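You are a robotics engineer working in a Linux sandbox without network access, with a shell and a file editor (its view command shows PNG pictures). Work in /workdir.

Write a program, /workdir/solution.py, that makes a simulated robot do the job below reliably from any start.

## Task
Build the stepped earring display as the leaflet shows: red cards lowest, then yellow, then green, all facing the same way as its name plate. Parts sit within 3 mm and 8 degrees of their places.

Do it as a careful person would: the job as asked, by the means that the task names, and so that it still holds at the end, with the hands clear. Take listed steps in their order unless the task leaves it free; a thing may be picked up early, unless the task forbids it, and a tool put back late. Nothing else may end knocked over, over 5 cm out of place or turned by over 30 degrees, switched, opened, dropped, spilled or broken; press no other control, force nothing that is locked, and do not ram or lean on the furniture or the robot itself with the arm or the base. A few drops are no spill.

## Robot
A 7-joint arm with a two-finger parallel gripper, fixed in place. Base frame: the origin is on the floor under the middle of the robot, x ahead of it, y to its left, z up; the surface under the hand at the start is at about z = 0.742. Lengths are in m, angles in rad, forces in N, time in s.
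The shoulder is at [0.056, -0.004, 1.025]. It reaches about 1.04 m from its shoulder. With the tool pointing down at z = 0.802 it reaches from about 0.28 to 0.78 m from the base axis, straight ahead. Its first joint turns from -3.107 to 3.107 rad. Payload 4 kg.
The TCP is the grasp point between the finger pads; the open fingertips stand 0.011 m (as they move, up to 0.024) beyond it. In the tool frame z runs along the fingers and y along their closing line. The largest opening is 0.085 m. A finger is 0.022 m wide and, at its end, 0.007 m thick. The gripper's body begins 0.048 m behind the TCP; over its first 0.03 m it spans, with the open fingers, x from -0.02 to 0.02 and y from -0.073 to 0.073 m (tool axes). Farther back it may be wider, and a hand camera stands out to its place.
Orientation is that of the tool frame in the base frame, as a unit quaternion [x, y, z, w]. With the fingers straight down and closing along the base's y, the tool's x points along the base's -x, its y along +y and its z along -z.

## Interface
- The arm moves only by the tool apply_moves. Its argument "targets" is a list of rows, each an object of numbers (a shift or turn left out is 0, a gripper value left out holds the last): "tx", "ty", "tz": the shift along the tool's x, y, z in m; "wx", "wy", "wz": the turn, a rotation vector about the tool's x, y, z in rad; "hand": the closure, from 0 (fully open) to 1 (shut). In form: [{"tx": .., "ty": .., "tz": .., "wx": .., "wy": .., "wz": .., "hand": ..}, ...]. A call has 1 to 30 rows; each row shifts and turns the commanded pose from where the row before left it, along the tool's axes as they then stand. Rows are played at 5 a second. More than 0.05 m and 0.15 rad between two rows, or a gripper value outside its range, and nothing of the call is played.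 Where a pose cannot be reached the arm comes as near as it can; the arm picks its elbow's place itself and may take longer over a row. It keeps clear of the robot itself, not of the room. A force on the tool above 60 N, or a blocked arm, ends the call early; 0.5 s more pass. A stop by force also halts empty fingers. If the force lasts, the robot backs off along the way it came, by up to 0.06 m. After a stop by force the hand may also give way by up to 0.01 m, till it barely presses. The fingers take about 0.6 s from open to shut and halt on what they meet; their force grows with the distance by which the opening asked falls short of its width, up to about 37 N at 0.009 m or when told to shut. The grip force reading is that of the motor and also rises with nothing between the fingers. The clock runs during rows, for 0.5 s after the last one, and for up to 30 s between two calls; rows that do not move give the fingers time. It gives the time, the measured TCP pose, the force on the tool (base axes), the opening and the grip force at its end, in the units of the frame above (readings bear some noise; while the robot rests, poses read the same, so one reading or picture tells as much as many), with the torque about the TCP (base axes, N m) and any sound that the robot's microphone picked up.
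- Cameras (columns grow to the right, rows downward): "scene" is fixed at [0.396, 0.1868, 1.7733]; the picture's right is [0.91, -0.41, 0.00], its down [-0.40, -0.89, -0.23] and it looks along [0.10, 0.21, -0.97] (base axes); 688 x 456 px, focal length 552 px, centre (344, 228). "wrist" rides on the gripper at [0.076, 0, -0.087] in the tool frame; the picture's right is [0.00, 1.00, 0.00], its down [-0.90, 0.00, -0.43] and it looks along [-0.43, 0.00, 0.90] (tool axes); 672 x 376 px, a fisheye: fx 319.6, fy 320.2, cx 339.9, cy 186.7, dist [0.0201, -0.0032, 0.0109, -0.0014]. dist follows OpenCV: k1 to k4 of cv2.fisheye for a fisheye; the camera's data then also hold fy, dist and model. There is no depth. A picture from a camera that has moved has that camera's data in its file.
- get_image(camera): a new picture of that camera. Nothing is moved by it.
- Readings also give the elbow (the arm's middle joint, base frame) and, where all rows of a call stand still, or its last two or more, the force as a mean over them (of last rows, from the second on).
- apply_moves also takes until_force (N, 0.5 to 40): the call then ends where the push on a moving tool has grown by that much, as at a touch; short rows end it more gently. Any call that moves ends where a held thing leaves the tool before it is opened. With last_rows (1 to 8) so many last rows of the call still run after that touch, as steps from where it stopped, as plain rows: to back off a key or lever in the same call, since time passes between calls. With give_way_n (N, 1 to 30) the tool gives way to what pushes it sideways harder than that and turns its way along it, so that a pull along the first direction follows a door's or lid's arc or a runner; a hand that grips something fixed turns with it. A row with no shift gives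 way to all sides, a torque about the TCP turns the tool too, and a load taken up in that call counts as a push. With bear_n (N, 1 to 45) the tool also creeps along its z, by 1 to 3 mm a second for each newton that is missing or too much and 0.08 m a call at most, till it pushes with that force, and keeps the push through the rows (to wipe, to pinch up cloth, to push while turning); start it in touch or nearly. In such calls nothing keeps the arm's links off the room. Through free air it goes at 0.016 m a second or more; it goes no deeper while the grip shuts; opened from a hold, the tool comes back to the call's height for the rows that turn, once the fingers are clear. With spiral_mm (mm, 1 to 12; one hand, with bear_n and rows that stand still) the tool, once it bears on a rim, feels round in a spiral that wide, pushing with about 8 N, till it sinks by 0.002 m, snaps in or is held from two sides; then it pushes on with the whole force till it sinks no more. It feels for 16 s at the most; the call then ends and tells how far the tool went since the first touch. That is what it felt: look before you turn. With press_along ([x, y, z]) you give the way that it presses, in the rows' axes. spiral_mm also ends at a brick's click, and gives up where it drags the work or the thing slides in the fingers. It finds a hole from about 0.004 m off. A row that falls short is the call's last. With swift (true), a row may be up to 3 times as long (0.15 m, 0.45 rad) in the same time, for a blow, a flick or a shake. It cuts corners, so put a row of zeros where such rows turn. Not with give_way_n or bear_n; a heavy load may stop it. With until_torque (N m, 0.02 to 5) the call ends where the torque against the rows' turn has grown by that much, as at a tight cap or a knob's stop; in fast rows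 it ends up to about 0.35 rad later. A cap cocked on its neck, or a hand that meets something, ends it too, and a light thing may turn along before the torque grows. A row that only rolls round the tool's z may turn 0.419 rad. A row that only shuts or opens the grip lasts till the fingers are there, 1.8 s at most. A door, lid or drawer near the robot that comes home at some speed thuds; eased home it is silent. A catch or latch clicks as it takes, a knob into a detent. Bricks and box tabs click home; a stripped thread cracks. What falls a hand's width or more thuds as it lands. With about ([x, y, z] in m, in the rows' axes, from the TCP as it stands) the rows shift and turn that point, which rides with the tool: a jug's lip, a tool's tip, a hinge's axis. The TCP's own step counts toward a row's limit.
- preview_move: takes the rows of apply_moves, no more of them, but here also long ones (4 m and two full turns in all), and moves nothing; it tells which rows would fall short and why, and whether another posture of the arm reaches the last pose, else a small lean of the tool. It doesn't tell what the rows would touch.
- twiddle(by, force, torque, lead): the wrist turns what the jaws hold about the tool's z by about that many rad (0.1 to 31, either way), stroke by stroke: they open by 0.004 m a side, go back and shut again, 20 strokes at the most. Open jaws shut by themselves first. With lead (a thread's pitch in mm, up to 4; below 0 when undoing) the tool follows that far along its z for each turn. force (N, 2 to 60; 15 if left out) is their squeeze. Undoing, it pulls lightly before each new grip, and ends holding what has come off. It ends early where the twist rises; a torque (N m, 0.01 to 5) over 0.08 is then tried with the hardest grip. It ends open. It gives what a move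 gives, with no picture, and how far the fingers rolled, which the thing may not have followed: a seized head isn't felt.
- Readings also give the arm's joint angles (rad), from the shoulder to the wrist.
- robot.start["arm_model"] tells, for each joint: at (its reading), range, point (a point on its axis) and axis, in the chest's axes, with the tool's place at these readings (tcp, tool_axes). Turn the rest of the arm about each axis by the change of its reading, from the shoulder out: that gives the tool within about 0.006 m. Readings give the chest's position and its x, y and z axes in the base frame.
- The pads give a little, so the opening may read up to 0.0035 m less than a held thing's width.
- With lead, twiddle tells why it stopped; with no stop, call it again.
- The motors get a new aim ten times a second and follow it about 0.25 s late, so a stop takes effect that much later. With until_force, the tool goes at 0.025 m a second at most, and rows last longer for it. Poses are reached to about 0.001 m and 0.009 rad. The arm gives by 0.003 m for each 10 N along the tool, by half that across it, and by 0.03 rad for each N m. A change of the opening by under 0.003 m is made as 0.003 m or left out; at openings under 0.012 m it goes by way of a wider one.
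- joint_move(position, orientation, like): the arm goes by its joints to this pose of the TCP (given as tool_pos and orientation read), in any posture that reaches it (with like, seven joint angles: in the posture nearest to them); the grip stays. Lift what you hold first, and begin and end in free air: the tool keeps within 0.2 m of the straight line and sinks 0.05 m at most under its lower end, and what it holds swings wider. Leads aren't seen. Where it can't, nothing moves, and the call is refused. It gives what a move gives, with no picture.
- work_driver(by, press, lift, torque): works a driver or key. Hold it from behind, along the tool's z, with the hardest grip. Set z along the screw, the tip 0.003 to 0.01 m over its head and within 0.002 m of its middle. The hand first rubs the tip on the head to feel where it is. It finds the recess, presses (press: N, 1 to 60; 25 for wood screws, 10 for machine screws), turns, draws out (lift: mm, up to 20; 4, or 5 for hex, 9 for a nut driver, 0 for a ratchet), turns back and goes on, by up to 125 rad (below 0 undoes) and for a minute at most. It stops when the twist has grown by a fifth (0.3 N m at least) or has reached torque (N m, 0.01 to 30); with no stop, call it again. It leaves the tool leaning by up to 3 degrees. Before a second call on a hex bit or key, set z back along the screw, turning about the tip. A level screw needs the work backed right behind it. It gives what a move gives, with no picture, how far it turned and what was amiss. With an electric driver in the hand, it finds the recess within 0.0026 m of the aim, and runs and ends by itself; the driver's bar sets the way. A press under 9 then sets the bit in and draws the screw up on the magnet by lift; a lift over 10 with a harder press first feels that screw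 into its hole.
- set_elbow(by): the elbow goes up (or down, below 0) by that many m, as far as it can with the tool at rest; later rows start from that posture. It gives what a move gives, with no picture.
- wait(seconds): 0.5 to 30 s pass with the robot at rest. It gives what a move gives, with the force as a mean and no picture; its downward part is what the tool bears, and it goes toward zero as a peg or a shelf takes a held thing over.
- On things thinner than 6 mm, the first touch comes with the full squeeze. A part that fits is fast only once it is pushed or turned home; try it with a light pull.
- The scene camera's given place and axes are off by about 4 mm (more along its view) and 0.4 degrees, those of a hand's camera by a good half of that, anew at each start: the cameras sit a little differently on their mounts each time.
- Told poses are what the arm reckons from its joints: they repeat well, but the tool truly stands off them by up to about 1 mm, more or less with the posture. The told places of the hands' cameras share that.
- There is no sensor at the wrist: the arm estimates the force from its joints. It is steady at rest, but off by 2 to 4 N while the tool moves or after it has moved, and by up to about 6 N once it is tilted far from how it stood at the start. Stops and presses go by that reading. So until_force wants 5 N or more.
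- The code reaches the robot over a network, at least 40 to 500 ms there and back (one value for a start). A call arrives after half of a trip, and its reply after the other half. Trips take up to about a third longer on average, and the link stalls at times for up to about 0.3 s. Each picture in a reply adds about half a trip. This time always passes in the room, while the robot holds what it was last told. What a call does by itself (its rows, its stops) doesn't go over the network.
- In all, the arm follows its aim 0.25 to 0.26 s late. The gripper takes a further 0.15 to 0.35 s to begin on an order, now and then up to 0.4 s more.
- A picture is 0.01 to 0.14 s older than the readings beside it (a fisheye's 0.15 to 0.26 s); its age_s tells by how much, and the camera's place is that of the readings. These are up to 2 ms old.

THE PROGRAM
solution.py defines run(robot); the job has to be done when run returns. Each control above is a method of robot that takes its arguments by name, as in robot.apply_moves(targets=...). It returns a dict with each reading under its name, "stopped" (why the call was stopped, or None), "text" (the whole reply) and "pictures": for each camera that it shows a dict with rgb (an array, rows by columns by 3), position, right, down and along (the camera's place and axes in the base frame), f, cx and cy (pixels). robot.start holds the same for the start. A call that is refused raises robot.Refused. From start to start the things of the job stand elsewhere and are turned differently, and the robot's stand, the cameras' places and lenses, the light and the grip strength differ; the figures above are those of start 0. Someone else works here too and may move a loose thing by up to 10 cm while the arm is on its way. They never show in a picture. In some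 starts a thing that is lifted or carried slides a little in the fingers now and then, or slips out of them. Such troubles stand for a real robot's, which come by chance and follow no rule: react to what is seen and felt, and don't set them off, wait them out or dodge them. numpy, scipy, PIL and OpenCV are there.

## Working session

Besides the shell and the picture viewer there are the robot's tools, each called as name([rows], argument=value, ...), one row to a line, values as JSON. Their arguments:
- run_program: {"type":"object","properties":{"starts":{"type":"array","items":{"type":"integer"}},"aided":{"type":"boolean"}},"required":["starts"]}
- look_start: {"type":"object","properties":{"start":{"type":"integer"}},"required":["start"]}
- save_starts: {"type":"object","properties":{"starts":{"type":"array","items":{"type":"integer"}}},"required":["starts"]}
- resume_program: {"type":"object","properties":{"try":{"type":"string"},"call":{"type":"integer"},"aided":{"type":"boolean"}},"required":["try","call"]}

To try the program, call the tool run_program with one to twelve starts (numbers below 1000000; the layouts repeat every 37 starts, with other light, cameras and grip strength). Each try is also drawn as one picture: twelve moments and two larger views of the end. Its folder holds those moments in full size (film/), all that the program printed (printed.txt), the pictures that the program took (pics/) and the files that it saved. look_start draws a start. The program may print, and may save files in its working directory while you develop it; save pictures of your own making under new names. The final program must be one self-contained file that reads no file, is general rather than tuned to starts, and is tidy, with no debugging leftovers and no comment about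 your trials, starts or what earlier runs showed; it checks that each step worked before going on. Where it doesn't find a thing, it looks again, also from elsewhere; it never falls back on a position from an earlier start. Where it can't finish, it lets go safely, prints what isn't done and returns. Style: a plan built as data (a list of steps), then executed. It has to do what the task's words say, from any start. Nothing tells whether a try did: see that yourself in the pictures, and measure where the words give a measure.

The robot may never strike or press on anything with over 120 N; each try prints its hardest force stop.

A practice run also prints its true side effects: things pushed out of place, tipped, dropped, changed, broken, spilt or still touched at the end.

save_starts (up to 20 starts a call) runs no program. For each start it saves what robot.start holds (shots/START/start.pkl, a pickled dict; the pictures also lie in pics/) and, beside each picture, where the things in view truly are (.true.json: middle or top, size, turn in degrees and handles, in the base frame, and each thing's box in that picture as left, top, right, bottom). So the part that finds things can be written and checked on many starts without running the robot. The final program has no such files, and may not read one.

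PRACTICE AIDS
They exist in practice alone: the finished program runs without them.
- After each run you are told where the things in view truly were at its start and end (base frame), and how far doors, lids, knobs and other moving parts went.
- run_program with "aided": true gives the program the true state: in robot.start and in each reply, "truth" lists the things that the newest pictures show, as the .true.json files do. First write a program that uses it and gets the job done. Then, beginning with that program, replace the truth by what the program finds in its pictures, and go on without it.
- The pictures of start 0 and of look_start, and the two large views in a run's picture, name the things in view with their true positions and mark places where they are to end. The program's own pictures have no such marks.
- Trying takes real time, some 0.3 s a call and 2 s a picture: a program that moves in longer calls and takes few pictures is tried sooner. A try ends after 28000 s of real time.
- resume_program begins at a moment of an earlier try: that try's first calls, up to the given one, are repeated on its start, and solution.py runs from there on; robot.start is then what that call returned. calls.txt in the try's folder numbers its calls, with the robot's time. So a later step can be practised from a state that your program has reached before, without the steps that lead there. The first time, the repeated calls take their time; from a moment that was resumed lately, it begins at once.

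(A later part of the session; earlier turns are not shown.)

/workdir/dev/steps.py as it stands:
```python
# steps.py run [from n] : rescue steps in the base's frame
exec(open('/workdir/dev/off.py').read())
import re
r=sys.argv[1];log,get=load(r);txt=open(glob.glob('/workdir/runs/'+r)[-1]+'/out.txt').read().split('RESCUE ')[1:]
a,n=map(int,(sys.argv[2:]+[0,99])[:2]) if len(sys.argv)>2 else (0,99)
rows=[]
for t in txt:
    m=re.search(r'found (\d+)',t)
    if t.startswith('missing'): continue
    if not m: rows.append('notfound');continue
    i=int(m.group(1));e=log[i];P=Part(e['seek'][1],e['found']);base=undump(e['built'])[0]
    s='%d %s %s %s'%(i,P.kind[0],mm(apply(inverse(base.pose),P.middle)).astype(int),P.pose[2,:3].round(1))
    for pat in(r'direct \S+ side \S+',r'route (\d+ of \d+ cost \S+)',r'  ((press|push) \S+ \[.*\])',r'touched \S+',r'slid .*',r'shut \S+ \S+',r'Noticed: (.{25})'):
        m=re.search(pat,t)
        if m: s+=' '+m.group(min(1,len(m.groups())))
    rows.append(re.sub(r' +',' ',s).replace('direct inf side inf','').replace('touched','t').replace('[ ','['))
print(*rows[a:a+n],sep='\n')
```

resume_program(try="051_start223", call=303)

```text
start 223: the program ran to its end; ended at 1635 s after 370 calls; force stops 0; side effects: none; picture: runs/055_start223/film.png
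truly, at the start (base frame, m): display base middle [0.507, 0.419, 0.754], turned -52.0 degrees; short post middle [0.529, 0.182, 0.761], turned 140.0 degrees; short post middle [0.464, 0.053, 0.761], turned -155.0 degrees; tall post middle [0.609, 0.069, 0.776], turned -12.0 degrees; tall post middle [0.674, 0.101, 0.776], turned 92.0 degrees; card rail middle [0.176, 0.416, 0.747], turned -56.0 degrees; card rail middle [0.373, 0.216, 0.747], turned -45.0 degrees; card rail middle [0.41, 0.29, 0.747], turned -56.0 degrees; red earring card middle [0.288, 0.568, 0.774], turned -55.0 degrees; red earring card middle [0.233, 0.437, 0.774], turned -55.0 degrees; red earring card middle [0.381, 0.54, 0.774], turned -55.0 degrees; yellow earring card middle [0.19, 0.5, 0.774], turned -55.0 degrees; yellow earring card middle [0.332, 0.506, 0.774], turned -55.0 degrees; yellow earring card middle [0.387, 0.637, 0.774], turned -55.0 degrees; green earring card middle [0.239, 0.534, 0.774], turned -55.0 degrees; green earring card middle [0.337, 0.603, 0.774], turned -55.0 degrees
truly, at the end (base frame, m): display base middle [0.507, 0.419, 0.754], turned -52.0 degrees; short post middle [0.442, 0.502, 0.777], turned 163.0 degrees; short post middle [0.571, 0.336, 0.777], turned -147.0 degrees; tall post middle [0.614, 0.371, 0.792], turned -153.0 degrees; tall post middle [0.485, 0.535, 0.792], turned -23.0 degrees; card rail middle [0.55, 0.453, 0.823], turned -52.0 degrees; card rail middle [0.506, 0.419, 0.793], turned -52.0 degrees; card rail middle [0.464, 0.385, 0.763], turned 129.0 degrees; red earring card middle [0.288, 0.568, 0.774], turned -55.0 degrees; red earring card middle [0.233, 0.437, 0.774], turned -55.0 degrees; red earring card middle [0.381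, 0.54, 0.774], turned -55.0 degrees; yellow earring card middle [0.19, 0.5, 0.774], turned -55.0 degrees; yellow earring card middle [0.332, 0.506, 0.774], turned -55.0 degrees; yellow earring card middle [0.387, 0.637, 0.774], turned -55.0 degrees; green earring card middle [0.588, 0.405, 0.85], turned -52.0 degrees; green earring card middle [0.552, 0.455, 0.85], turned -52.0 degrees
cpu 167 pics 107
```

resume_program(try="051_start256", call=445)

```text
start 256: the program ran to its end; ended at 2711 s after 569 calls; force stops 0; side effects: none; picture: runs/056_start256/film.png
truly, at the start (base frame, m): display base middle [0.694, 0.268, 0.75], turned -58.0 degrees; short post middle [0.605, 0.008, 0.757], turned 178.0 degrees; short post middle [0.81, 0.021, 0.757], turned 82.0 degrees; tall post middle [0.634, 0.046, 0.772], turned 116.0 degrees; tall post middle [0.898, 0.166, 0.772], turned -138.0 degrees; card rail middle [0.465, 0.169, 0.743], turned -62.0 degrees; card rail middle [0.531, 0.2, 0.743], turned -57.0 degrees; card rail middle [0.563, 0.257, 0.743], turned -61.0 degrees; red earring card middle [0.464, 0.495, 0.77], turned -59.0 degrees; red earring card middle [0.401, 0.367, 0.77], turned -59.0 degrees; red earring card middle [0.555, 0.461, 0.77], turned -59.0 degrees; yellow earring card middle [0.362, 0.432, 0.77], turned -59.0 degrees; yellow earring card middle [0.504, 0.43, 0.77], turned -59.0 degrees; yellow earring card middle [0.567, 0.557, 0.77], turned -59.0 degrees; green earring card middle [0.413, 0.463, 0.77], turned -59.0 degrees; green earring card middle [0.516, 0.526, 0.77], turned -59.0 degrees
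truly, at the end (base frame, m): display base middle [0.662, 0.246, 0.75], turned -58.0 degrees; short post middle [0.718, 0.157, 0.773], turned 69.0 degrees; tall post middle [0.654, 0.364, 0.788], turned 53.0 degrees; tall post middle [0.765, 0.185, 0.788], turned 101.0 degrees; card rail middle [0.855, -0.056, 0.743], turned -149.0 degrees; card rail middle [0.662, 0.246, 0.789], turned 122.0 degrees; card rail middle [0.615, 0.218, 0.759], turned 122.0 degrees; red earring card middle [0.464, 0.495, 0.77], turned -59.0 degrees; red earring card middle [0.401, 0.367, 0.77], turned -59.0 degrees; red earring card middle [0.555, 0.461, 0.77], turned -59.0 degrees; yellow earring card middle [0.362, 0.432, 0.77], turned -59.0 degrees; yellow earring card middle [0.503, 0.43, 0.77], turned -59.0 degrees; yellow earring card middle [0.567, 0.557, 0.77], turned -59.0 degrees; green earring card middle [0.413, 0.463, 0.77], turned -59.0 degrees; green earring card middle [0.516, 0.526, 0.77], turned -59.0 degrees; green earring card middle [0.662, 0.315, 0.752], turned -76.0 degrees
cpu 274 pics 178
```

```bash
cd /workdir; for r in 055_start223 056_start256; do grep -E "APART|STOWED|GONE|Noticed|PASS|Error" runs/$r/out.txt | cut -c1-90 | uniq -c | head -12; python dev/steps.py $r 0 16 | cut -c1-125; done
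```

```text
      1 PASS []
12 g [-192 101 5] [-0. 1. 0.1] direct 133.1 side inf 3 of 183 cost 5.53 press 1.5 [12. 0. 261.8] t -0.3 slid 11.9 
17 g [-189 105 3] [-0. 1. 0.] direct 134.4 side inf 3 of 182 cost 5.29 press 2.3 [6. 0. 523.6] t -1.0 slid 7.3 
22 g [-179 108 3] [-0. 1. 0.] direct 136.7 side inf 11 of 182 cost 5.12 press 2.6 [-15.5 15.5 810. ] t -1.1 slid 16.5 
27 g [-190 107 3] [-0. 1. 0.] direct 133.1 side inf 6 of 178 cost 5.06 press 3.9 [-6. 6. 1309.] t -0.9 slid 1.4 
32 g [-193 109 2] [-0. 1. -0.] direct 125.7 side inf 7 of 177 cost 5.00 press 2.1 [-13.5 13.5 785.4] t -1.3 slid 15.8 
37 g [-211 108 2] [-0. 1. -0.] direct 108.7 side inf 12 of 172 cost 4.93 press 1.4 [-60. 48. 523.6] t -0.9 slid 73.7 
42 g [-284 92 2] [0. 1. -0.] direct 105.8 side inf 12 of 161 cost 4.31 press 1.3 [-48. 0. 1047.2] t -1.7 slid 43.3 
47 g [-312 59 2] [-0. 1. 0.]  33 of 150 cost 3.79 press 2.1 [-192. -138. 261.8] t -1.1 slid 236.7 
52 g [-327 -165 2] [-0. 1. 0.]  4 of 119 cost 2.54 press 0.2 [-24. -18. 0.] t -1.1 slid 29.5 
57 g [-328 -193 2] [0. 1. 0.] direct 125.8 side inf 8 of 115 cost 2.37 press 0.3 [-24. -30. 785.4] t -1.3 slid 38.3 
62 g [-320 -228 2] [-0. 1. 0.]  16 of 108 cost 2.09 press 0.3 [12. -78. 785.4] t -1.3 slid 78.2 
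67 g [-257 -266 2] [-0. 1. 0.] direct 43.5 side inf 6 of 93 cost 1.71 press 0.6 [18. -36. 0.] t -1.3 slid 39.9 
72 g [-219 -273 2] [-0. 1. 0.] direct 41.1 side inf 15 of 88 cost 1.32 press 0.9 [84. -66. 261.8] t -1.5 slid 106.9 
77 g [-118 -251 2] [0. 1. 0.] direct 47.3 side inf 72 of 73 cost 0.58 press 1.0 [306. -402. 1309.] t -1.1 slid 505.2 
82 g [273 -261 2] [-0. 1. 0.] direct 39.5 side inf 17 of 17 cost 0.13 press 0.5 [72. -96. 261.8] t -1.2 slid 119.6 
87 g [387 -264 2] [0. 1. -0.] direct 38.5 side inf press 0.6 [-41. -28.7 106.1] t -0.6 slid 49.2 
      1 APART 1388.4
      1 APART 1500.3
      1 APART 1613.9
      1 Noticed: the fallen green card is not yet picked up.
      3 Noticed: an earlier part is missing.
      1 PASS ['fit the left green card (an earlier part is missing)', 'fit the middle green card (
      1 Noticed: the rail is not where it was.
      3 Noticed: the fingers have met something beside the rail.
      1 Noticed: every attempt has failed.
      3 Noticed: an earlier part is missing.
      1 PASS ['fit the back rail (every attempt has failed)', 'fit the left green card (an earlier
12 g [-92 31 45] [-0. -0.4 0.9]  6 of 98 cost 8.40 push 2.1 [-26.1 42.7 0. ] slid 50.4 
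17 g [-94 30 45] [-0. -0.5 0.9]  7 of 97 cost 7.81 push 2.5 [-28.2 41.3 0. ] slid 50.0 
22 g [-94 30 44] [0. -0.5 0.9]  7 of 97 cost 7.82 push 1.9 [28.2 -41.3 0. ] slid 50.6 
27 g [-93 29 44] [-0. -0.5 0.9]  9 of 98 cost 8.47 push 2.4 [32.1 -38.4 0. ] slid 50.7 
32 g [-92 30 43] [-0. -0.5 0.9]  t 1.2 shut 25.9 26.0
40 r [291 -38 8] [0. 0. 1.]
45 g [-92 29 42] [0. -0.5 0.9]  t 0.7 shut 25.9 26.0
53 r [214 6 8] [-0. 0. 1.]
58 g [-92 30 43] [0. -0.5 0.9]  t 0.7 shut 25.9 26.0
66 r [-166 -41 8] [0. -0. 1.]
71 g [-92 29 43] [0. -0.5 0.9]  27 of 75 cost 2.48 push 1.3 [-30.3 -26.2 -0. ] slid 34.0 stopped
76 g [-92 29 43] [-0. -0.5 0.9]  29 of 75 cost 2.48 push 0.8 [32.5 -38. 0. ] slid 50.4 
81 g [-69 52 18] [-0. -1. -0.]  38 of 73 cost 1.83 press 1.4 [-56. -106.1 -257.3] t -1.7 slid 120.0 
86 g [-67 49 17] [-0. -1. 0.]  36 of 73 cost 1.83 press 1.7 [-59.5 -104.2 -129.9] t -0.6 slid 119.9 
91 g [-66 48 18] [-0. 1. -0.] direct 108.0 side inf 32 of 63 cost 1.73 press 1.6 [-60.3 -103.8 146.1] t -1.0 slid 120.1 
96 g [-65 46 17] [-0. -1. 0.]  34 of 72 cost 1.76 press 1.6 [-59.9 -104. -137.5] t -0.8 slid 120.2 
```

```bash
cd /workdir && wc -l src/*.py && cat src/80_builder.py src/90_plan.py
```

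```text
    36 src/00_head.py
   175 src/10_geometry.py
   138 src/20_parts.py
   253 src/30_vision.py
   233 src/40_search.py
   165 src/45_fallen.py
   163 src/50_arm.py
   209 src/60_bench.py
   203 src/70_grasp.py
   162 src/75_slide.py
   703 src/80_builder.py
    54 src/90_plan.py
  2494 total
# ---------------------------------------------------------------- handling

TRAVEL = 0.165            # the empty hand crosses the table at this height
TOUCH = 8.0               # N
SEATING_TOUCH = 7.0
HOME = 0.004              # a part that stops lower than this over its seat is in
TOLERANCE = 0.003
ATTEMPTS = 6
MOVES = 20                # how many are made on a fallen part in one attempt
IN_PLACE = {"post": 0.35, "card": 0.42, "rail": 0.68}       # the agreement of a part that is in its seat
LONGEST_PULL = 0.043      # the display is never drawn farther than this

# The tries at seating a part: how far aside it is aimed along the seat's x and y, whether it is
# felt in by a spiral, and whether its place in the fingers is measured anew after a miss.
Trial = namedtuple("Trial", "x y spiral then_sound", defaults=(0, 0, False, False))
PIN_TRIALS = (Trial(), Trial(), Trial(spiral=True), Trial(spiral=True), Trial(spiral=True))
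CARD_TRIALS = (Trial(), Trial(), Trial(x=0.0009), Trial(x=-0.0009), Trial(y=0.0006), Trial(y=-0.0006, then_sound=True),
               Trial(x=0.0018), Trial(x=-0.0018), Trial(spiral=True, then_sound=True), Trial(spiral=True))


def mm(values):  # DEBUG
    return np.round(np.asarray(values) * 1000, 1)  # DEBUG


def rel(T, S):  # DEBUG
    return mm(np.concatenate(difference(inverse(S) @ T, np.eye(4))))  # DEBUG


class Builder:
    """Carries out the steps of the plan."""

    def __init__(self, robot):
        self.bench = Bench(robot)
        self.arm = self.bench.arm
        self.fitted = {}            # the parts of the display by their places
        self.pulled = False
        self.held_for_seat = False  # whether the held part was taken in a way in which it can be seated
        self.hopeless = Counter()   # how often it has not worked to pick up a fallen part, by kind

    def survey(self):
        if not self.bench.top:
            self.bench.survey()
        print("mount", rel(self.bench.mount, np.eye(4)), "table %.4f" % self.bench.table, len(self.bench.loose))  # DEBUG

    # moving about

    def headroom(self, tool):
        """How far the tool has to rise from a pose to pass over things; a load is kept low."""
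        bench = self.bench
        points = apply(tool, hand_skin(0.0))
        if not bench.held:
            return bench.table + TRAVEL - points[:, 2].min()
        points = np.vstack([points[::7], apply(tool @ bench.held.pose, skin(bench.held.kind))])
        floor = bench.table + np.where(np.minimum(bench.top.from_things(points), bench.top.from_holder(points)) < 0.01, 0.08, 0.02)
        for part in bench.others():
            top = apply(part.pose, skin(part.kind))[:, 2].max()
            level = np.column_stack([points[:, :2], np.full(len(points), part.middle[2])])
            near = part.shape.solids[0].gap(apply(inverse(part.pose), level)) < 0.045
            floor[near] = np.maximum(floor[near], top)
        return float((floor + 0.018 - points[:, 2]).max())

    def travel(self, goal, **how):
        """Goes up, across and down to goal, or as near to it as the arm reaches."""
        arm = self.arm
        across = [arm.aim, *arm.arc(arm.aim, goal)]
        heights = np.array([T[2, 3] + max(0.0, self.headroom(T)) for T in across])
        heights = np.minimum(np.maximum.accumulate(heights), np.maximum.accumulate(heights[::-1])[::-1])
        across = [raised(T, z - T[2, 3]) for T, z in zip(across, ndimage.maximum_filter1d(heights, 3))]
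        up, down = ([raised(T, height) for height in np.arange(0, high[2, 3] - T[2, 3] - 0.001, 0.035)]
                    for T, high in ((arm.aim, across[0]), (goal, across[-1])))
        over, down = ([arm.within_reach(T) for T in path] for path in (up[1:] + across, down[::-1]))
        if not (self.bench.held and down):
            arm.follow(over + down, rest=2, **how)
        elif arm.follow(over, **how) or arm.follow(down, step=0.01, rest=2, touch=12.0):
            raise Trouble("the part has met something on its way down")

    def high_view(self, tool, target, **how):
        """A picture of a target from travelling height, with the tool turned as given."""
        over = pose(target, tool[:3, :3]) @ shift(x=-0.055, z=-0.09)
        self.travel(over @ shift(z=max(0.0, self.headroom(over)) / min(over[2, 2], -0.5)), **how)
        return self.bench.snap()

    def close_view(self, tool, **how):
        self.travel(tool, **how)
        return self.bench.snap()

    def rise(self):
        """Lifts the hand clear of everything, and brings a twisted arm back into its easy posture."""
        arm, top = self.arm, self.bench.table + 0.28
        place = [*(arm.shoulder + 0.48 * arm.outward(arm.aim[:3, 3]))[:2], top]
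        upright = tool_pose(place, arm.bearing(place) + 0.7 * arm.roll(arm.aim))
        try:
            arm.follow([arm.within_reach(raised(arm.aim, by)) for by in np.arange(0.01, top - arm.aim[2, 3], 0.02)], rest=1)
            if arm.is_twisted:
                arm.swing(upright)
        except FellShort:
            with suppress(FellShort):
                arm.swing(upright)
        if arm.is_twisted:
            print("UNFOLD", arm.reading["joint angles"], mm(arm.tool[:3, 3] - place))  # DEBUG
            arm.unfold(upright)
        if not self.bench.held:
            arm.set_opening(WIDEST)

    # the display

    def bearers(self, kind, place):
        """The posts or the rail on which a part is to sit."""
        family = {"rail": "post", "card": "rail"}.get(SHAPES[kind].family)
        return [part for part in self.bench.built if part.shape.family == family
                and abs(apply(inverse(self.bench.base.pose), part.middle)[1] - place[1]) < 0.01]

    def seat(self, kind, place):
        """The pose in which a part sits at its place, going by the parts that bear it."""
        base, bearers = self.bench.base, self.bearers(kind, place)
        if not bearers:
            return base.pose @ shift(*place)
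        if kind == "rail":
            ends = [post.middle for post in bearers]
        else:
            ends = apply(bearers[0].pose, [(-PIN_X, 0, 0), (PIN_X, 0, 0)])
        left, right = sorted(apply(inverse(base.pose), ends), key=lambda end: end[0])
        line_of_row = pose((*(left + right)[:2] / 2, place[2]), (0, 0, np.arctan2(*(right - left)[1::-1])))
        return base.pose @ line_of_row @ shift(x=place[0])

    def follow_display(self, views):
        """Measures where the display stands now."""
        bench = self.bench
        before = bench.base.pose
        fit(views, [bench.built], LEVEL, bench.loose)
        print("  display", rel(bench.base.pose, before), "%.2f" % agreement(views, bench.built, bench.loose))  # DEBUG
        if agreement(views[-1:], bench.built, bench.loose) < 0.35:
            carry(bench.built, before)
            raise Trouble("the display is not where it was")

    def follow_part(self, views, part):
        """Measures where a part stands now."""
        if part in self.bench.built:
            return self.follow_display(views)
        others = self.bench.others(part)
        before = part.pose  # DEBUG
        fit(views, [[part]], SLIDING if part.slotted or len(views) == 1 else LEVEL, others)
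        print("  part", views[-1].index, rel(part.pose, before), "%.2f" % agreement(views[-1:], [part], others))  # DEBUG
        if agreement(views[-1:], [part], others) < 0.3:
            raise Trouble(f"the {part.kind} is not where it was")

    def feel_grip(self):
        """Reads from the opening whether the part is still held, or a post only by its pin."""
        held, opening = self.bench.held, self.arm.opening
        if not 0.0007 < opening < width_between(held, np.eye(4)) + 0.008:
            raise Dropped(f"the {held.kind} has slipped out of the fingers")
        if held.shape.family == "post" and opening < POST_RADIUS:
            pad = apply(inverse(held.pose), finger_boxes(opening)[0].skin(0.004))
            lowest = pad[np.hypot(*pad[:, :2].T) < POST_RADIUS, 2].min(initial=held.shape.height)
            held.pose = held.pose @ shift(z=lowest - held.shape.height)

    def follow_held(self, view):
        """Measures how the part lies in the fingers. A card shows only edge-on and is measured by touch."""
        held = self.bench.held
        self.feel_grip()
        if held.shape.family != "card":
            view.held.pose = view.tool @ held.pose
            before = view.held.pose  # DEBUG
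            fit_in_hand(view, view.held)
            print("  held", view.index, rel(view.held.pose, before), "%.2f" % agreement([view], [view.held]), mm(self.arm.opening), "SLID" * (distance(view.held.pose, before) > 0.001))  # DEBUG
            held.pose = inverse(view.tool) @ view.held.pose

    # taking a part

    def approach(self, part, grasp):
        """Brings the open fingers round a part. Gives its pose as the grasp sees it."""
        arm = self.arm
        hold, stance = inverse(grasp.origin) @ grasp.pick, inverse(part.pose) @ grasp.origin
        print(" take cost %.1f pitch %.0f lean %.1f %.1f" % (grasp.cost, np.degrees(np.arcsin(hold[2, 0])), np.degrees(tilt(grasp.origin)), np.degrees(tilt(grasp.seat))))  # DEBUG
        views = [self.high_view(grasp.pick, part.middle, opening=0.06)]
        self.follow_part(views, part)
        above = skin(part.kind)[:, 2].max() + 0.012 - apply(hold, hand_skin(0.0))[:, 2].min()
        views.append(self.close_view(part.pose @ stance @ shift(z=above) @ hold))
        self.follow_part(views, part)
        origin = part.pose @ stance
        arm.follow([arm.within_reach(origin @ shift(z=above) @ hold)], rest=2, opening=grasp.opening)
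        if arm.follow([origin @ shift(z=0.02) @ hold, origin @ hold], step=0.005, touch=TOUCH):
            raise Trouble(f"the fingers have met something beside the {part.kind}")
        return origin

    def reach_for(self, part, grasp):
        """Brings the open fingers round a fallen part, along their own direction."""
        self.travel(grasp.pick @ shift(z=-0.035), opening=grasp.opening)
        if self.arm.follow([grasp.pick @ shift(z=-0.025), grasp.pick], step=0.004, touch=TOUCH):
            self.arm.go(self.arm.aim @ shift(z=-0.03), step=0.01)
            raise Trouble(f"the fingers have met something beside the {part.kind}")
        return grasp.origin

    def shut_on(self, part, planned):
        """Shuts the fingers, which draws a part to their middle. Gives it in the tool's frame."""
        arm, width = self.arm, width_between(part, planned)
        arm.set_opening(0)
        print("  shut", mm(arm.opening), mm(width), arm.reading["ft_force"])  # DEBUG
        if abs(arm.opening - width) > min(0.004, 0.7 * width):
            self.let_go(-arm.tool[:3, 2])
            raise Trouble(f"the fingers have missed the {part.kind}")
        held = Part(part.kind, pose((inverse(arm.tool) @ part.pose)[:3, 3], (inverse(planned) @ part.pose)[:3, :3]))
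        return Part(part.kind, shift(y=-held.middle[1]) @ held.pose)

    def grip(self, part, grasp):
        origin = self.reach_for(part, grasp) if part in self.bench.lost else self.approach(part, grasp)
        return self.shut_on(Part(part.kind, origin), origin @ inverse(grasp.origin) @ grasp.pick)

    def take(self, part, grasp):
        bench, arm = self.bench, self.arm
        bench.held, self.held_for_seat = self.grip(part, grasp), grasp.put is not None
        if part.slotted and part in bench.loose:
            bench.vacant.append(levelled(part.pose))
        self.strike_off(part)
        across = grasp.pick[:3, 1]
        arm.shift_by(0.02 * unit(UP - 0.9 * across[2] * across), step=0.005, rest=2)
        self.follow_held(bench.snap())

    def strike_off(self, part):
        """Forgets where a part was."""
        for parts in (self.bench.built, self.bench.loose, self.bench.lost):
            if part in parts:
                parts.remove(part)
        self.fitted = {place: other for place, other in self.fitted.items() if other is not part}

    def let_go(self, axis):
        """Opens the fingers and draws them off along an axis."""
        arm = self.arm
        self.bench.lose_held()
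        arm.set_opening(arm.opening + LET_GO)
        arm.follow([arm.within_reach(moved(arm.aim, height * axis)) for height in (0.02, 0.05)], step=0.01, rest=2)

    # a part that has fallen

    def touch_down(self, tool):
        """Carries the held part to about a pose and lowers it there until it rests on the table."""
        self.travel(raised(tool, 0.06))
        if not self.arm.go(raised(tool, 0.015), step=0.004, touch=TOUCH):
            self.arm.go(raised(tool, -0.008), step=0.002, touch=5.0)
        print("  touched", mm(self.arm.tool[2, 3] - tool[2, 3]))  # DEBUG

    def turn_over(self):
        """Stands the held rail on its end, turns it by its top until the slots face the hand, and takes it again."""
        bench, arm = self.bench, self.arm
        low, high, top = plan_turn_over(bench)
        rail = Part("rail", low @ bench.held.pose)
        angle = wrap(np.arctan2(*-low[1::-1, 2]) - np.arctan2(*rail.pose[1::-1, 2]))
        first = moved(top, spin=-angle * (angle * arm.roll(top) > 0) * UP)
        last = moved(first, spin=angle * UP)
        print("  over", mm(low[:3, 3]), "%.1f %.1f %.1f" % (arm.roll(low), arm.roll(first), arm.roll(last)))  # DEBUG
        self.touch_down(low)
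        arm.set_opening(ROUND_RAIL)
        arm.follow([high, top, *arm.arc(top, first)], step=0.02, rest=2)
        bench.held = self.shut_on(rail, first)
        arm.follow([*(raised(T, 0.004) for T in (first, *arm.arc(first, last))), last], step=0.002, rest=2)
        rail.pose = last @ bench.held.pose
        arm.set_opening(ROUND_RAIL)
        arm.follow([*arm.arc(last, top), high, low], step=0.02, rest=2)
        bench.held = self.shut_on(rail, low)
        arm.shift_by(0.02 * UP, step=0.005)

    def set_down(self):
        """Puts the held part on a free spot of the table, a rail with its slots up."""
        self.feel_grip()
        if self.bench.held.kind == "rail" and self.bench.held.pose[2, 2] > -0.5:
            self.turn_over()
        tool = plan_set_down(self.bench)
        print("  set down", mm(tool[:3, 3]), tool[2, :3], (tool @ self.bench.held.pose)[2, :3])  # DEBUG
        self.touch_down(tool)
        self.let_go(-tool[:3, 2])
        self.rise()

    def measure_at_edge(self, views, card):
        """Measures a card that lies flat on the table, and the table's edge beside it."""
        top, others = self.bench.top, self.bench.others()
        half, normal = shift(z=CARD_HEIGHT / 2), card.pose[:3, 1] * np.sign(card.pose[2, 1])
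        lying = moved(card.pose @ half, (self.bench.table + 0.0012 - card.middle[2]) * UP, np.cross(normal, UP))
< truncated lines 292-472 >
...tart = arm.aim
        beside = moved(start, -0.006 * seat[:3, 1])
        if arm.follow([beside, raised(beside, -0.03)], step=0.002, touch=TOUCH):
            slide = (arm.tool @ held.pose)[2, 3] - seat[2, 3] - SLOT_DEPTH
            print("  SLID by touch", mm(slide))  # DEBUG
            held.pose, start = held.pose @ shift(z=-slide), raised(start, slide)
        arm.follow([raised(arm.aim, 0.01), arm.within_reach(start)], step=0.005, rest=2)

    def insert(self, seat, measure):
        """Puts the held part into a seat and lets go. measure gives the seat's pose anew from a picture."""
        bench, arm, held = self.bench, self.arm, self.bench.held
        self.feel_grip()
        is_card = held.shape.family == "card"
        option = best_option(bench, held.shape, seat, inverse(held.pose), (LET_GO,), bench.others())
        if option.tool is None:
            raise Trouble(f"the seat of the {held.kind} is out of reach")
        stance = inverse(seat) @ option.frame
        hover = stance @ shift(z=held.shape.depth + (0.016 if is_card else 0.01))
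        view = self.high_view(option.tool, seat[:3, 3])
        self.follow_held(view)
        self.travel(measure(view) @ hover @ inverse(held.pose))
        for trial in CARD_TRIALS if is_card else PIN_TRIALS:
            view = bench.snap()
            self.follow_held(view)
            seat = measure(view)
            height = self.press_home(seat @ shift(trial.x, trial.y) @ stance, trial.spiral)
            if height < HOME + 0.0015 * (is_card and trial.spiral):
                return self.let_go((seat @ stance)[:3, 2])
            arm.follow([arm.within_reach(seat @ hover @ shift(z=z) @ inverse(held.pose)) for z in (-0.008, 0.008, 0)],
                       step=0.005, rest=2)
            if is_card and (trial.then_sound or height > SLOT_DEPTH + 0.003):
                self.sound(seat)
        raise Trouble(f"the {held.kind} does not go into its seat")

    def put(self, kind, place):
        def measure(view):
            self.follow_display([view])
            if SHAPES[kind].family == "card":
                fit([view], [self.bearers(kind, place)], IN_SEAT, self.bench.others(), radius=2)
            return self.seat(kind, place)

        self.insert(self.seat(kind, place), measure)

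    def confirm(self, kind, place, views):
        """Whether a part of this kind is in its seat; if so it joins the display."""
        bench = self.bench
        fit(views, [bench.built], LEVEL, bench.loose)
        part = Part(kind, self.seat(kind, place), slotted=SHAPES[kind].family == "card")
        if part.slotted:
            fit(views, [self.bearers(kind, place)], IN_SEAT, [part, *bench.others()], radius=2)
            part.pose = self.seat(kind, place)
            fit_in_slot(views, part, bench.others())
        else:
            fit(views, [[part]], IN_SEAT, bench.others(), radius=3)
        nominal = bench.base.pose @ shift(*place)  # DEBUG
        print(" PLACED", views[-1].index, rel(part.pose @ shift(z=part.shape.height / 2), nominal @ shift(z=part.shape.height / 2)), "%.2f %.2f" % (agreement(views, [part], bench.others()), agreement(views[-1:], [part], bench.others())))  # DEBUG
        if agreement(views, [part], bench.others()) < IN_PLACE[part.shape.family]:
            return False
        bench.built.append(part)
        bench.forget_found()
        self.fitted[place] = part
        return True

    def fetch(self, kind, seat):
        """Takes a part for a seat: a fallen one first, and of the rails the nearest, to make room at the base."""
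        bench = self.bench
        if bench.strays(kind) and (self.hopeless[kind] < 3 or not any(part.kind == kind for part in bench.loose)):
            self.hopeless[kind] += 1
            self.recover(bench.strays(kind)[-1], seat)
            self.hopeless[kind] = 0
        if not bench.held:
            plans = [(part, plan_grasp(bench, part, seat)) for part in bench.loose if part.kind == kind]
            plans = [(part, grasp) for part, grasp in plans if grasp.cost < np.inf]
            if not plans:
                raise Trouble(f"no {kind} is found within reach")
            self.take(*min(plans, key=lambda plan: plan[1].cost + 150 * bench.base.gap([plan[0].middle]) * (kind == "rail")))

    def views_of_seat(self, kind, seat):
        """Pictures of a part that has just been let go, from close by and from above."""
        aside = -0.055 * np.sign(seat[:3, 1] @ self.arm.outward(seat[:3, 3])) * (SHAPES[kind].family == "card")
        return [self.bench.snap(), self.high_view(self.arm.aim, apply(seat, (0, aside, 0)), opening=0.06)]

    def audit(self, views):
        """Measures the fitted rails and cards anew. One that is not in its seat counts as lost again."""
        bench = self.bench
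        for place, part in self.fitted.items():
            if part.slotted:
                part.pose = self.seat(part.kind, place)
                fit_in_slot(views, part, bench.others(part))
            elif part.kind == "rail":
                fit(views, [[part]], IN_SEAT, bench.built, radius=2)
        print("  audit", *["%.2f" % agreement(views, [part], bench.others(part)) for part in self.fitted.values()])  # DEBUG
        for part in list(self.fitted.values())[::-1]:
            if part.shape.family != "post" and agreement(views, [part], bench.others(part)) < 0.4:
                print("GONE", part.kind)  # DEBUG
                self.strike_off(part)
                bench.lost.append(Part(part.kind, part.pose))

    def is_ready_for(self, kind, place):
        """Whether the parts are there that come before this one."""
        if SHAPES[kind].family == "card":
            return [part.kind for part in self.bench.built].count("rail") == KIT["rail"]
        return kind != "rail" or place[2] == BOARD or len(self.bearers(kind, place)) == 2

    def try_to_fit(self, kind, place, attempt):
        """One attempt at a part. After the first, the empty hand looks the whole table over anew."""
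        bench = self.bench
        if bench.held and (bench.held.kind != kind or not self.held_for_seat or attempt % 3 == 2):
            self.put_aside()
        if bench.held:
            if self.arm.is_twisted:
                self.rise()
            bench.find_display([self.high_view(self.arm.aim, bench.base.middle)])
        elif attempt:
            self.rise()
            views = bench.look_again(attempt)
            self.audit(views)
            if self.is_ready_for(kind, place) and self.confirm(kind, place, views):
                return
            bench.take_stock(views)
        if not bench.held and self.is_ready_for(kind, place):
            self.fetch(kind, self.seat(kind, place))
        if not self.is_ready_for(kind, place):
            return self.withdraw()
        self.put(kind, place)
        if not self.confirm(kind, place, self.views_of_seat(kind, self.seat(kind, place))):
            raise Trouble(f"the {kind} is not seen in its seat")

    def fit_part(self, kind, place):
        print(*[kind, np.array(place), self.arm.reading["t"]] * (place not in self.fitted and self.is_ready_for(kind, place)))  # DEBUG
        for attempt in range(ATTEMPTS):
            if place not in self.fitted and self.is_ready_for(kind, place):
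                try:
                    self.try_to_fit(kind, place, attempt)
                except Trouble as trouble:
                    self.note(trouble)
        if place not in self.fitted:
            raise Trouble("every attempt has failed" if self.is_ready_for(kind, place) else "an earlier part is missing")

    def note(self, trouble):
        print(f"Noticed: {trouble}.")
        if isinstance(trouble, Dropped):
            self.bench.lose_held()

    def draw_nearer(self):
        """Where the far row is at the end of the arm's reach, pulls the display closer by its rail."""
        bench, arm = self.bench, self.arm
        corners = apply(bench.base.pose, list(itertools.product((-SLOT_PITCH, SLOT_PITCH), (-ROW_PITCH, ROW_PITCH), [0.14])))
        short = max(np.linalg.norm(arm.wrist(tool_pose(corner, 0))) for corner in corners) + 0.015 - arm.span
        cards = [part for part in bench.loose if part.slotted]
        rail = bench.built[-1]
        if short < 0.008 or rail.kind != "rail" or not cards or self.pulled or bench.held:
            return
        way = unit(np.median([card.pose[:3, 1] for card in cards], axis=0))
        way = unit(-np.sign(way @ arm.outward(rail.middle)) * way + 0.08 * unit((rail.middle - cards[0].middle) * [1, 1, 0]))
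        outline = apply(bench.base.pose, skin("base"))
        room = min([1.0, *(part.gap(outline + 0.04 * way) for part in bench.loose if not part.slotted)]) + 0.025
        pull = min(1.2 * short, LONGEST_PULL, room) * way
        print("pull", mm(short), mm(room), mm(pull))  # DEBUG
        grasp = plan_grasp(bench, rail, moved(rail.pose, pull))
        if grasp.cost == np.inf:
            return
        self.grip(rail, grasp)
        start, self.pulled = arm.tool, True
        arm.shift_by(pull, step=0.004, touch=15.0)
        print("pulled", mm(difference(arm.tool, start)[0]), arm.reading["ft_force"], arm.reading["stopped"])  # DEBUG
        arm.shift_by(-0.0012 * way, rest=1)
        carry(bench.built, moved(bench.base.pose, difference(arm.tool, start)[0] * [1, 1, 0]))
        self.let_go(UP)
        views = [bench.snap(), self.high_view(arm.aim, bench.base.middle, opening=0.06)]
        self.follow_display(views)
        fit(views, [[rail]], IN_SEAT, bench.others(), radius=2)

    # finishing

    def inspect(self):
        """Measures the display from close by."""
        bench = self.bench
        self.withdraw()
        views = bench.look(bench.frame_at(bench.base.middle), CLOSE_UP)
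        bench.find_display(views)
        self.audit(views)
        for place, card in self.fitted.items():  # DEBUG
            print("CHECK", card.kind, rel(card.pose @ shift(z=card.shape.height / 2), bench.base.pose @ shift(*place) @ shift(z=card.shape.height / 2)), "%.2f" % agreement(views, [card], bench.others(card)))  # DEBUG
        print("LEAN", *["%.0f" % (1000 * tilt(card.pose)) for _, card in self.cards()], "| off", *["%.1f" % (1000 * self.offset(place)) for place, _ in self.cards()])  # DEBUG

    def cards(self):
        return [(place, part) for place, part in self.fitted.items() if part.slotted]

    def offset(self, place):
        """How far the middle of a fitted part is from where it belongs."""
        part = self.fitted[place]
        return np.linalg.norm(part.middle - apply(self.bench.base.pose, place + part.shape.height / 2 * UP))

    def set_upright(self, place, card):
        """Shuts the fingers loosely round the top of a leaning card, right over its foot."""
        seat = self.seat(card.kind, place)
        card.pose = seat @ shift(y=-0.0007 * np.sign(card.pose[:3, 2] @ seat[:3, 1]), z=0.004)
        grasp = plan_grasp(self.bench, card, card.pose, spares=(0.022,), pivot=CARD_HEIGHT - 0.011)
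        if grasp.cost == np.inf:
            raise Trouble(f"a leaning {card.kind} is out of reach")
        self.approach(card, grasp)
        self.arm.set_opening(card.shape.width + 0.001 + 0.014 * tilt(grasp.origin))
        print("  caged", mm(self.arm.opening), [p for p, _ in self.cards()].index(place), self.arm.reading["ft_force"])  # DEBUG
        self.let_go(grasp.origin[:3, 2])

    def straighten(self):
        for _ in range(ATTEMPTS):
            self.inspect()
            leaning = [(place, card) for place, card in self.cards()
                       if tilt(card.pose) > 0.07 or tilt(card.pose) > 0.03 and self.offset(place) > 0.7 * TOLERANCE]
            if not leaning:
                return
            for place, card in leaning:
                try:
                    self.set_upright(place, card)
                except Trouble as trouble:
                    self.note(trouble)
                    self.rise()

    def check(self):
        self.inspect()
        faults = [f"a {part.kind} is off its place" for place, part in self.fitted.items()
                  if self.offset(place) > TOLERANCE or tilt(part.pose) > np.radians(8)]
        kinds = [part.kind for part in self.fitted.values()]
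        faults += [f"a {kind} is missing" for kind in KIT if kinds.count(kind) < KIT[kind]]
        if faults:
            raise Trouble(", ".join(faults))

    def put_aside(self):
        """Frees the hand: a card goes back into the holder if it can, anything else onto the table."""
        if self.bench.held.shape.family == "card" and self.held_for_seat and self.bench.vacant:
            self.held_for_seat = False
            self.stow()
        else:
            self.set_down()

    def withdraw(self):
        """Puts down what is still held, and takes the hand clear."""
        if self.arm.is_twisted:
            self.rise()
        if self.bench.held:
            self.put_aside()
        self.rise()


# ---------------------------------------------------------------- the plan

PASSES = 4                # how often the plan is gone through at most

Step = namedtuple("Step", "name action arguments")


def fitting(kind, where, x, row, z):
    """The step that fits one part; rows are counted from the name plate: 0, 1, 2."""
    return Step(f"fit the {where} {kind}", Builder.fit_part, (kind, (x, (row - 1) * ROW_PITCH, BOARD + z)))


PLAN = [
    Step("find the parts", Builder.survey, ()),
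    *[fitting(kind, where, x, row, 0)
      for kind, row in (("tall post", 2), ("short post", 1))
      for where, x in (("left", -PIN_X), ("right", PIN_X))],
    fitting("rail", "front", 0, 0, 0),
    Step("draw the display within easy reach", Builder.draw_nearer, ()),
    fitting("rail", "middle", 0, 1, RISE),
    fitting("rail", "back", 0, 2, 2 * RISE),
    *[fitting(kind, where, x, row, row * RISE + SLOT_FLOOR)
      for kind, row in (("green card", 2), ("yellow card", 1), ("red card", 0))
      for where, x in (("left", -SLOT_PITCH), ("middle", 0), ("right", SLOT_PITCH))],
    Step("set the cards upright", Builder.straighten, ()),
    Step("check the display", Builder.check, ()),
]


def execute(builder, plan):
    """Carries out what is still open of a plan. Gives the steps that have failed, with the reasons."""
    failed = []
    for step in plan:
        try:
            if failed:
                builder.rise()
            step.action(builder, *step.arguments)
        except Trouble as trouble:
            builder.note(trouble)
            failed.append(f"{step.name} ({trouble})")
            if not builder.bench.top:
                return [*failed, "all further steps"]
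    return failed


def run(robot):
    builder = Builder(robot)
    for _ in range(PASSES):
        failed = execute(builder, PLAN)
        if not failed:
            print("The display is built.")
            return
        execute(builder, [Step("let go and draw back", Builder.withdraw, ())] * 2)
    print("Not done:", *failed, sep="\n  ")
```

```bash
cd /workdir && cat src/75_slide.py
```

```text
# ---------------------------------------------------------------- sliding a card that lies flat
# Such a card is slid until its top end stands out over the table's edge, and is taken there by its faces.
# A place is the x and y of the card's middle and the heading of its top end.

BERTH = 0.32              # how far to the robot's right the card is taken off the edge
OVERHANG = 0.0235
PRESSING = 0.016          # the opening of the fingers that bear on the card; it is wider to turn it
HEADINGS, STRIDE = 24, 3  # the grid on which a way is sought: headings, and cells of the chart to a step

# tool: where the fingertips meet the card; stroke: the card's shift in x and y and its turn
Slide = namedtuple("Slide", "cost tool stroke opening")


def place_of(card):
    return np.array([*card.middle[:2], np.arctan2(card.pose[1, 2], card.pose[0, 2])])


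def place_at_edge(top, along, overhang):
    return np.array([*apply(top.edge, (along, CARD_HEIGHT / 2 - overhang, 0))[:2], heading(top.edge) - np.pi / 2])


def hindrance(bench, card):
    """The cost of a metre of sliding for each heading, counted from the card's own, and each grid cell."""
    def covering(mask, kernel):
        return cv2.filter2D(np.float32(mask), -1, kernel / kernel.sum())[::STRIDE, ::STRIDE]

    top, under = bench.top, ndimage.binary_dilation(bench.top.footprint(card.skin), iterations=2)
    walls, steps, heights = top.things.copy(), np.zeros_like(under), 1.0 * top.things
    for mask, height in [(top.holder, bench.table + BOARD),
                         *((top.footprint(part.skin), part.pose[2, 3] + part.shape.height) for part in bench.others())]:
        if height < card.middle[2] + 0.01 and (mask & under).any():
            steps |= mask
        else:
            walls |= ndimage.binary_dilation(mask)
        heights = np.maximum(heights, mask * (height - bench.table))
    offsets = CELL * (np.stack(np.meshgrid(range(61), range(61)), -1) - 30)
    hand = np.uint8(np.linalg.norm(offsets, axis=2) < 0.06)
    narrows = cv2.morphologyEx(np.float32(heights > 0.085), cv2.MORPH_CLOSE, hand)
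    remote = ramp(np.linalg.norm((top.grid - bench.arm.shoulder)[..., :2], axis=2), 0.76, 0.86)
    for_hand = 20 * covering(heights > 0.04, hand) + (60 * narrows + 30 * remote)[::STRIDE, ::STRIDE]
    costs = []
    for angle in place_of(card)[2] + np.arange(HEADINGS // 2) * 2 * np.pi / HEADINGS:
        outside = (np.abs(offsets @ turn(z=angle)[:2, :2]) - (CARD_HEIGHT / 2, 0.022)).max(-1)
        wall, step, brink = (covering(mask, ramp(outside, 0.001, -0.001)) for mask in (walls, steps, ~top.top))
        near = covering(walls | steps | ~top.top, ramp(outside, 0.022, -0.001))
        costs.append(1 + 100 * ramp(wall, 0, 0.1) + 100 * wall + 4 * ramp(near, 0, 0.15) + 3 * ramp(step, 0, 0.05)
                     + 200 * brink ** 2 + for_hand)
    return np.pad(np.array(costs * 2)[:, :-1, :-1], ((0, 0), (0, 1), (0, 1)), constant_values=1e5)


def cheapest_route(costs, metres, first, last):
    """The cells of the cheapest way through a grid that wraps round, as rows."""
    moves = np.array([(1, 0, 0), (0, 1, 0), (0, 0, 1), (0, 1, 1), (0, 1, -1)])
    nodes = np.arange(costs.size, dtype=np.int32).reshape(costs.shape)
    there = np.stack([np.roll(nodes, move, (0, 1, 2)) for move in moves], -1)
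    weights = costs.ravel()[there]
    weights += costs[..., None]
    weights *= np.linalg.norm(moves * metres, axis=1)
    graph = csr_matrix((weights.ravel(), there.ravel(), np.arange(0, there.size + 1, len(moves))))
    route, end = ([np.ravel_multi_index(cell, costs.shape, mode="wrap")] for cell in (first, last))
    onward = dijkstra(graph, directed=False, indices=end[0], return_predecessors=True)[1]
    while onward[route[-1]] >= 0:
        route.append(onward[route[-1]])
    return np.column_stack(np.unravel_index(route, costs.shape)).astype(float)


def plan_stroke(bench, card, goal):
    """The first straight stroke of the cheapest way to a place: a shift in x and y, and a turn."""
    def cost_of(cells):
        lengths = np.linalg.norm(np.diff(cells, axis=0) * metres, axis=1)
        return lengths * ndimage.map_coordinates(costs, (cells[1:] + cells[:-1]).T / 2, order=1, mode="grid-wrap")

    def cell_of(place):
        return np.rint((place - [*bench.top.corner[:2], start[2]]) / scale).astype(int)[::-1]

    costs, start = hindrance(bench, card), place_of(card)
    scale = np.array([STRIDE * CELL, STRIDE * CELL, 2 * np.pi / HEADINGS])
    metres = scale[::-1] * [0.03, 1, 1]
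    cells = cheapest_route(costs, metres, cell_of(start), cell_of(goal))
    cells[:, 0] = np.unwrap(cells[:, 0] * scale[2]) / scale[2]
    spent = np.cumsum([0, *cost_of(cells)])
    reach = max(k for k in range(len(cells)) if cost_of(np.linspace(cells[0], cells[k], 100)).sum() < spent[k] + 0.06)
    stroke = (cells[reach] - cells[0])[::-1] * scale
    print("  route %d of %d cost %.2f" % (reach, len(cells) - 1, spent[-1]), mm(stroke))  # DEBUG
    bench.route = cells  # DEBUG
    return stroke


def swept(T, card, stroke):
    """The poses that T passes through as it rides with a card through a stroke."""
    middle, count = pose(card.middle), int(max(np.hypot(*stroke[:2]) / 0.02, abs(stroke[2]) / 0.3)) + 2
    return [moved(middle, part * [1, 1, 0], part * UP) @ inverse(middle) @ T for part in np.linspace(0, stroke, count)]


def presses(bench, card, stroke):
    """Ways to slide a card with the fingertips bearing on it."""
    twisting = abs(stroke[2]) / (1 + 15 * np.hypot(*stroke[:2]))
    touches = ((0, 0, 0), (0, 0, 1), (0, -0.01, 0), (0, 0.01, 0), (0.009, 0, 0), (-0.009, 0, 0))
    for lean, (x, z, wide), roll in itertools.product((0, 0.25, -0.25, 0.5, -0.5), touches, np.arange(8) * np.pi / 4):
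        opening = PRESSING + wide * (0.008 + 0.014 * np.sin(roll) ** 4)
        spot = card.pose @ shift(x, 0, CARD_HEIGHT / 2 + z)
        tool = tool_pose(spot[:3, 3] + (0.002 + 0.011 * abs(np.sin(lean))) * UP, place_of(card)[2] + roll)
        brink = min(bench.top.inland(T[:3, 3]) for T in swept(spot, card, stroke))
        cost = (3 * abs(lean) + 50 * abs(x + z) + 0.2 * abs(np.sin(roll)) + 200 * max(0.0, 0.012 - brink)
                + twisting * (PRESSING / opening) ** 2 + 20 * wide * (1 - abs(card.pose[2, 1])))
        yield Slide(cost, tool @ turn(y=lean) @ shift(z=-fingertip(opening)), stroke, opening)


def pushes(card, way, length):
    """Ways to push a sloping card off what it leans on, with the shut fingers behind its edge."""
    frame = pose(card.middle, (0, 0, np.arctan2(way[1], way[0])))
    points = apply(inverse(frame), card.skin)
    for lean, aside, roll in itertools.product(
            ((0, 0, 0), (0, 0.45, 0), (0, -0.3, 0), (0.35, 0, 0), (-0.35, 0, 0)),
            (0, 0.011, -0.011, 0.021, -0.021), np.arange(4) * np.pi / 2):
        band = points[np.abs(points[:, 1] - aside) < 0.011]
        if len(band):
            rear = band[band[:, 0] < band[:, 0].min() + 0.006]
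            tool = tool_pose((0, 0, 0), roll, lean) @ shift(z=-fingertip(0.0))
            hand = apply(tool, hand_skin(0.0))
            tips = hand[hand[:, 2] < hand[:, 2].min() + 0.009]
            by = (rear[:, 0].min() - tips[:, 0].max() - 0.003, aside, rear[:, 2].max() - tips[:, 2].min())
            yield Slide(np.abs(lean).sum() + 30 * abs(aside), frame @ moved(tool, by), length * frame[:3, 0], 0.0)


def easiest(bench, card, slides):
    """The best of some slides, cut short where the hand has no room to go on. None where none will do."""
    best, least = None, 3 * BLOCKED
    for slide in slides:
        tools, cost = swept(slide.tool, card, slide.stroke), 0.0
        for done, tool in zip(np.linspace(0, 1, len(tools)), tools):
            cost = max(cost, slide.cost + (awkwardness(bench, tool, slide.opening) if slide.cost < least else 0))
            if cost >= min(least, 2 * BLOCKED):
                break
            if done and cost + BLOCKED * (1 - done) < least:
                best, least = slide._replace(cost=cost, stroke=done * slide.stroke), cost + BLOCKED * (1 - done)
    return best


def plan_slide(bench, card, stroke, stalls):
    """How to get a card on along a stroke. After stalls, other ways than the best one come first.

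    A card that lies face down is turned by less than a quarter at a time, so that its ends are not mixed up.
    """
    downhill = card.pose[:3, 1] * np.sign(card.pose[2, 1]) * [1, 1, 0]
    way = unit(stroke * [1, 1, 0])
    if card.middle[2] > bench.table + 0.005:
        stroke = stroke * 0.12 / max(0.12, np.hypot(*stroke[:2]))
    if card.pose[2, 1] > 0:
        stroke = stroke * 1.35 / max(1.35, abs(stroke[2]))
    choices = [presses(bench, card, stroke)] if downhill @ way < 0.12 and np.linalg.norm(downhill) < 0.55 else []
    if np.linalg.norm(downhill) > 0.1:
        level = np.cross(UP, downhill) * (1 if np.cross(UP, downhill) @ way > 0 else -1)
        choices += [pushes(card, downhill, 0.04), pushes(card, level, 0.05), pushes(card, -level, 0.05)]
    for slides in (choices * 2)[stalls % len(choices):]:
        best = easiest(bench, card, slides)
        if best:
            print("  press" if best.opening else "  push", "%.1f" % best.cost, mm(best.stroke), "lean %.2f" % (np.pi - tilt(best.tool)), mm(best.opening))  # DEBUG
            return best
    raise ShutIn(f"the fingers cannot get at the fallen {card.kind}")
```

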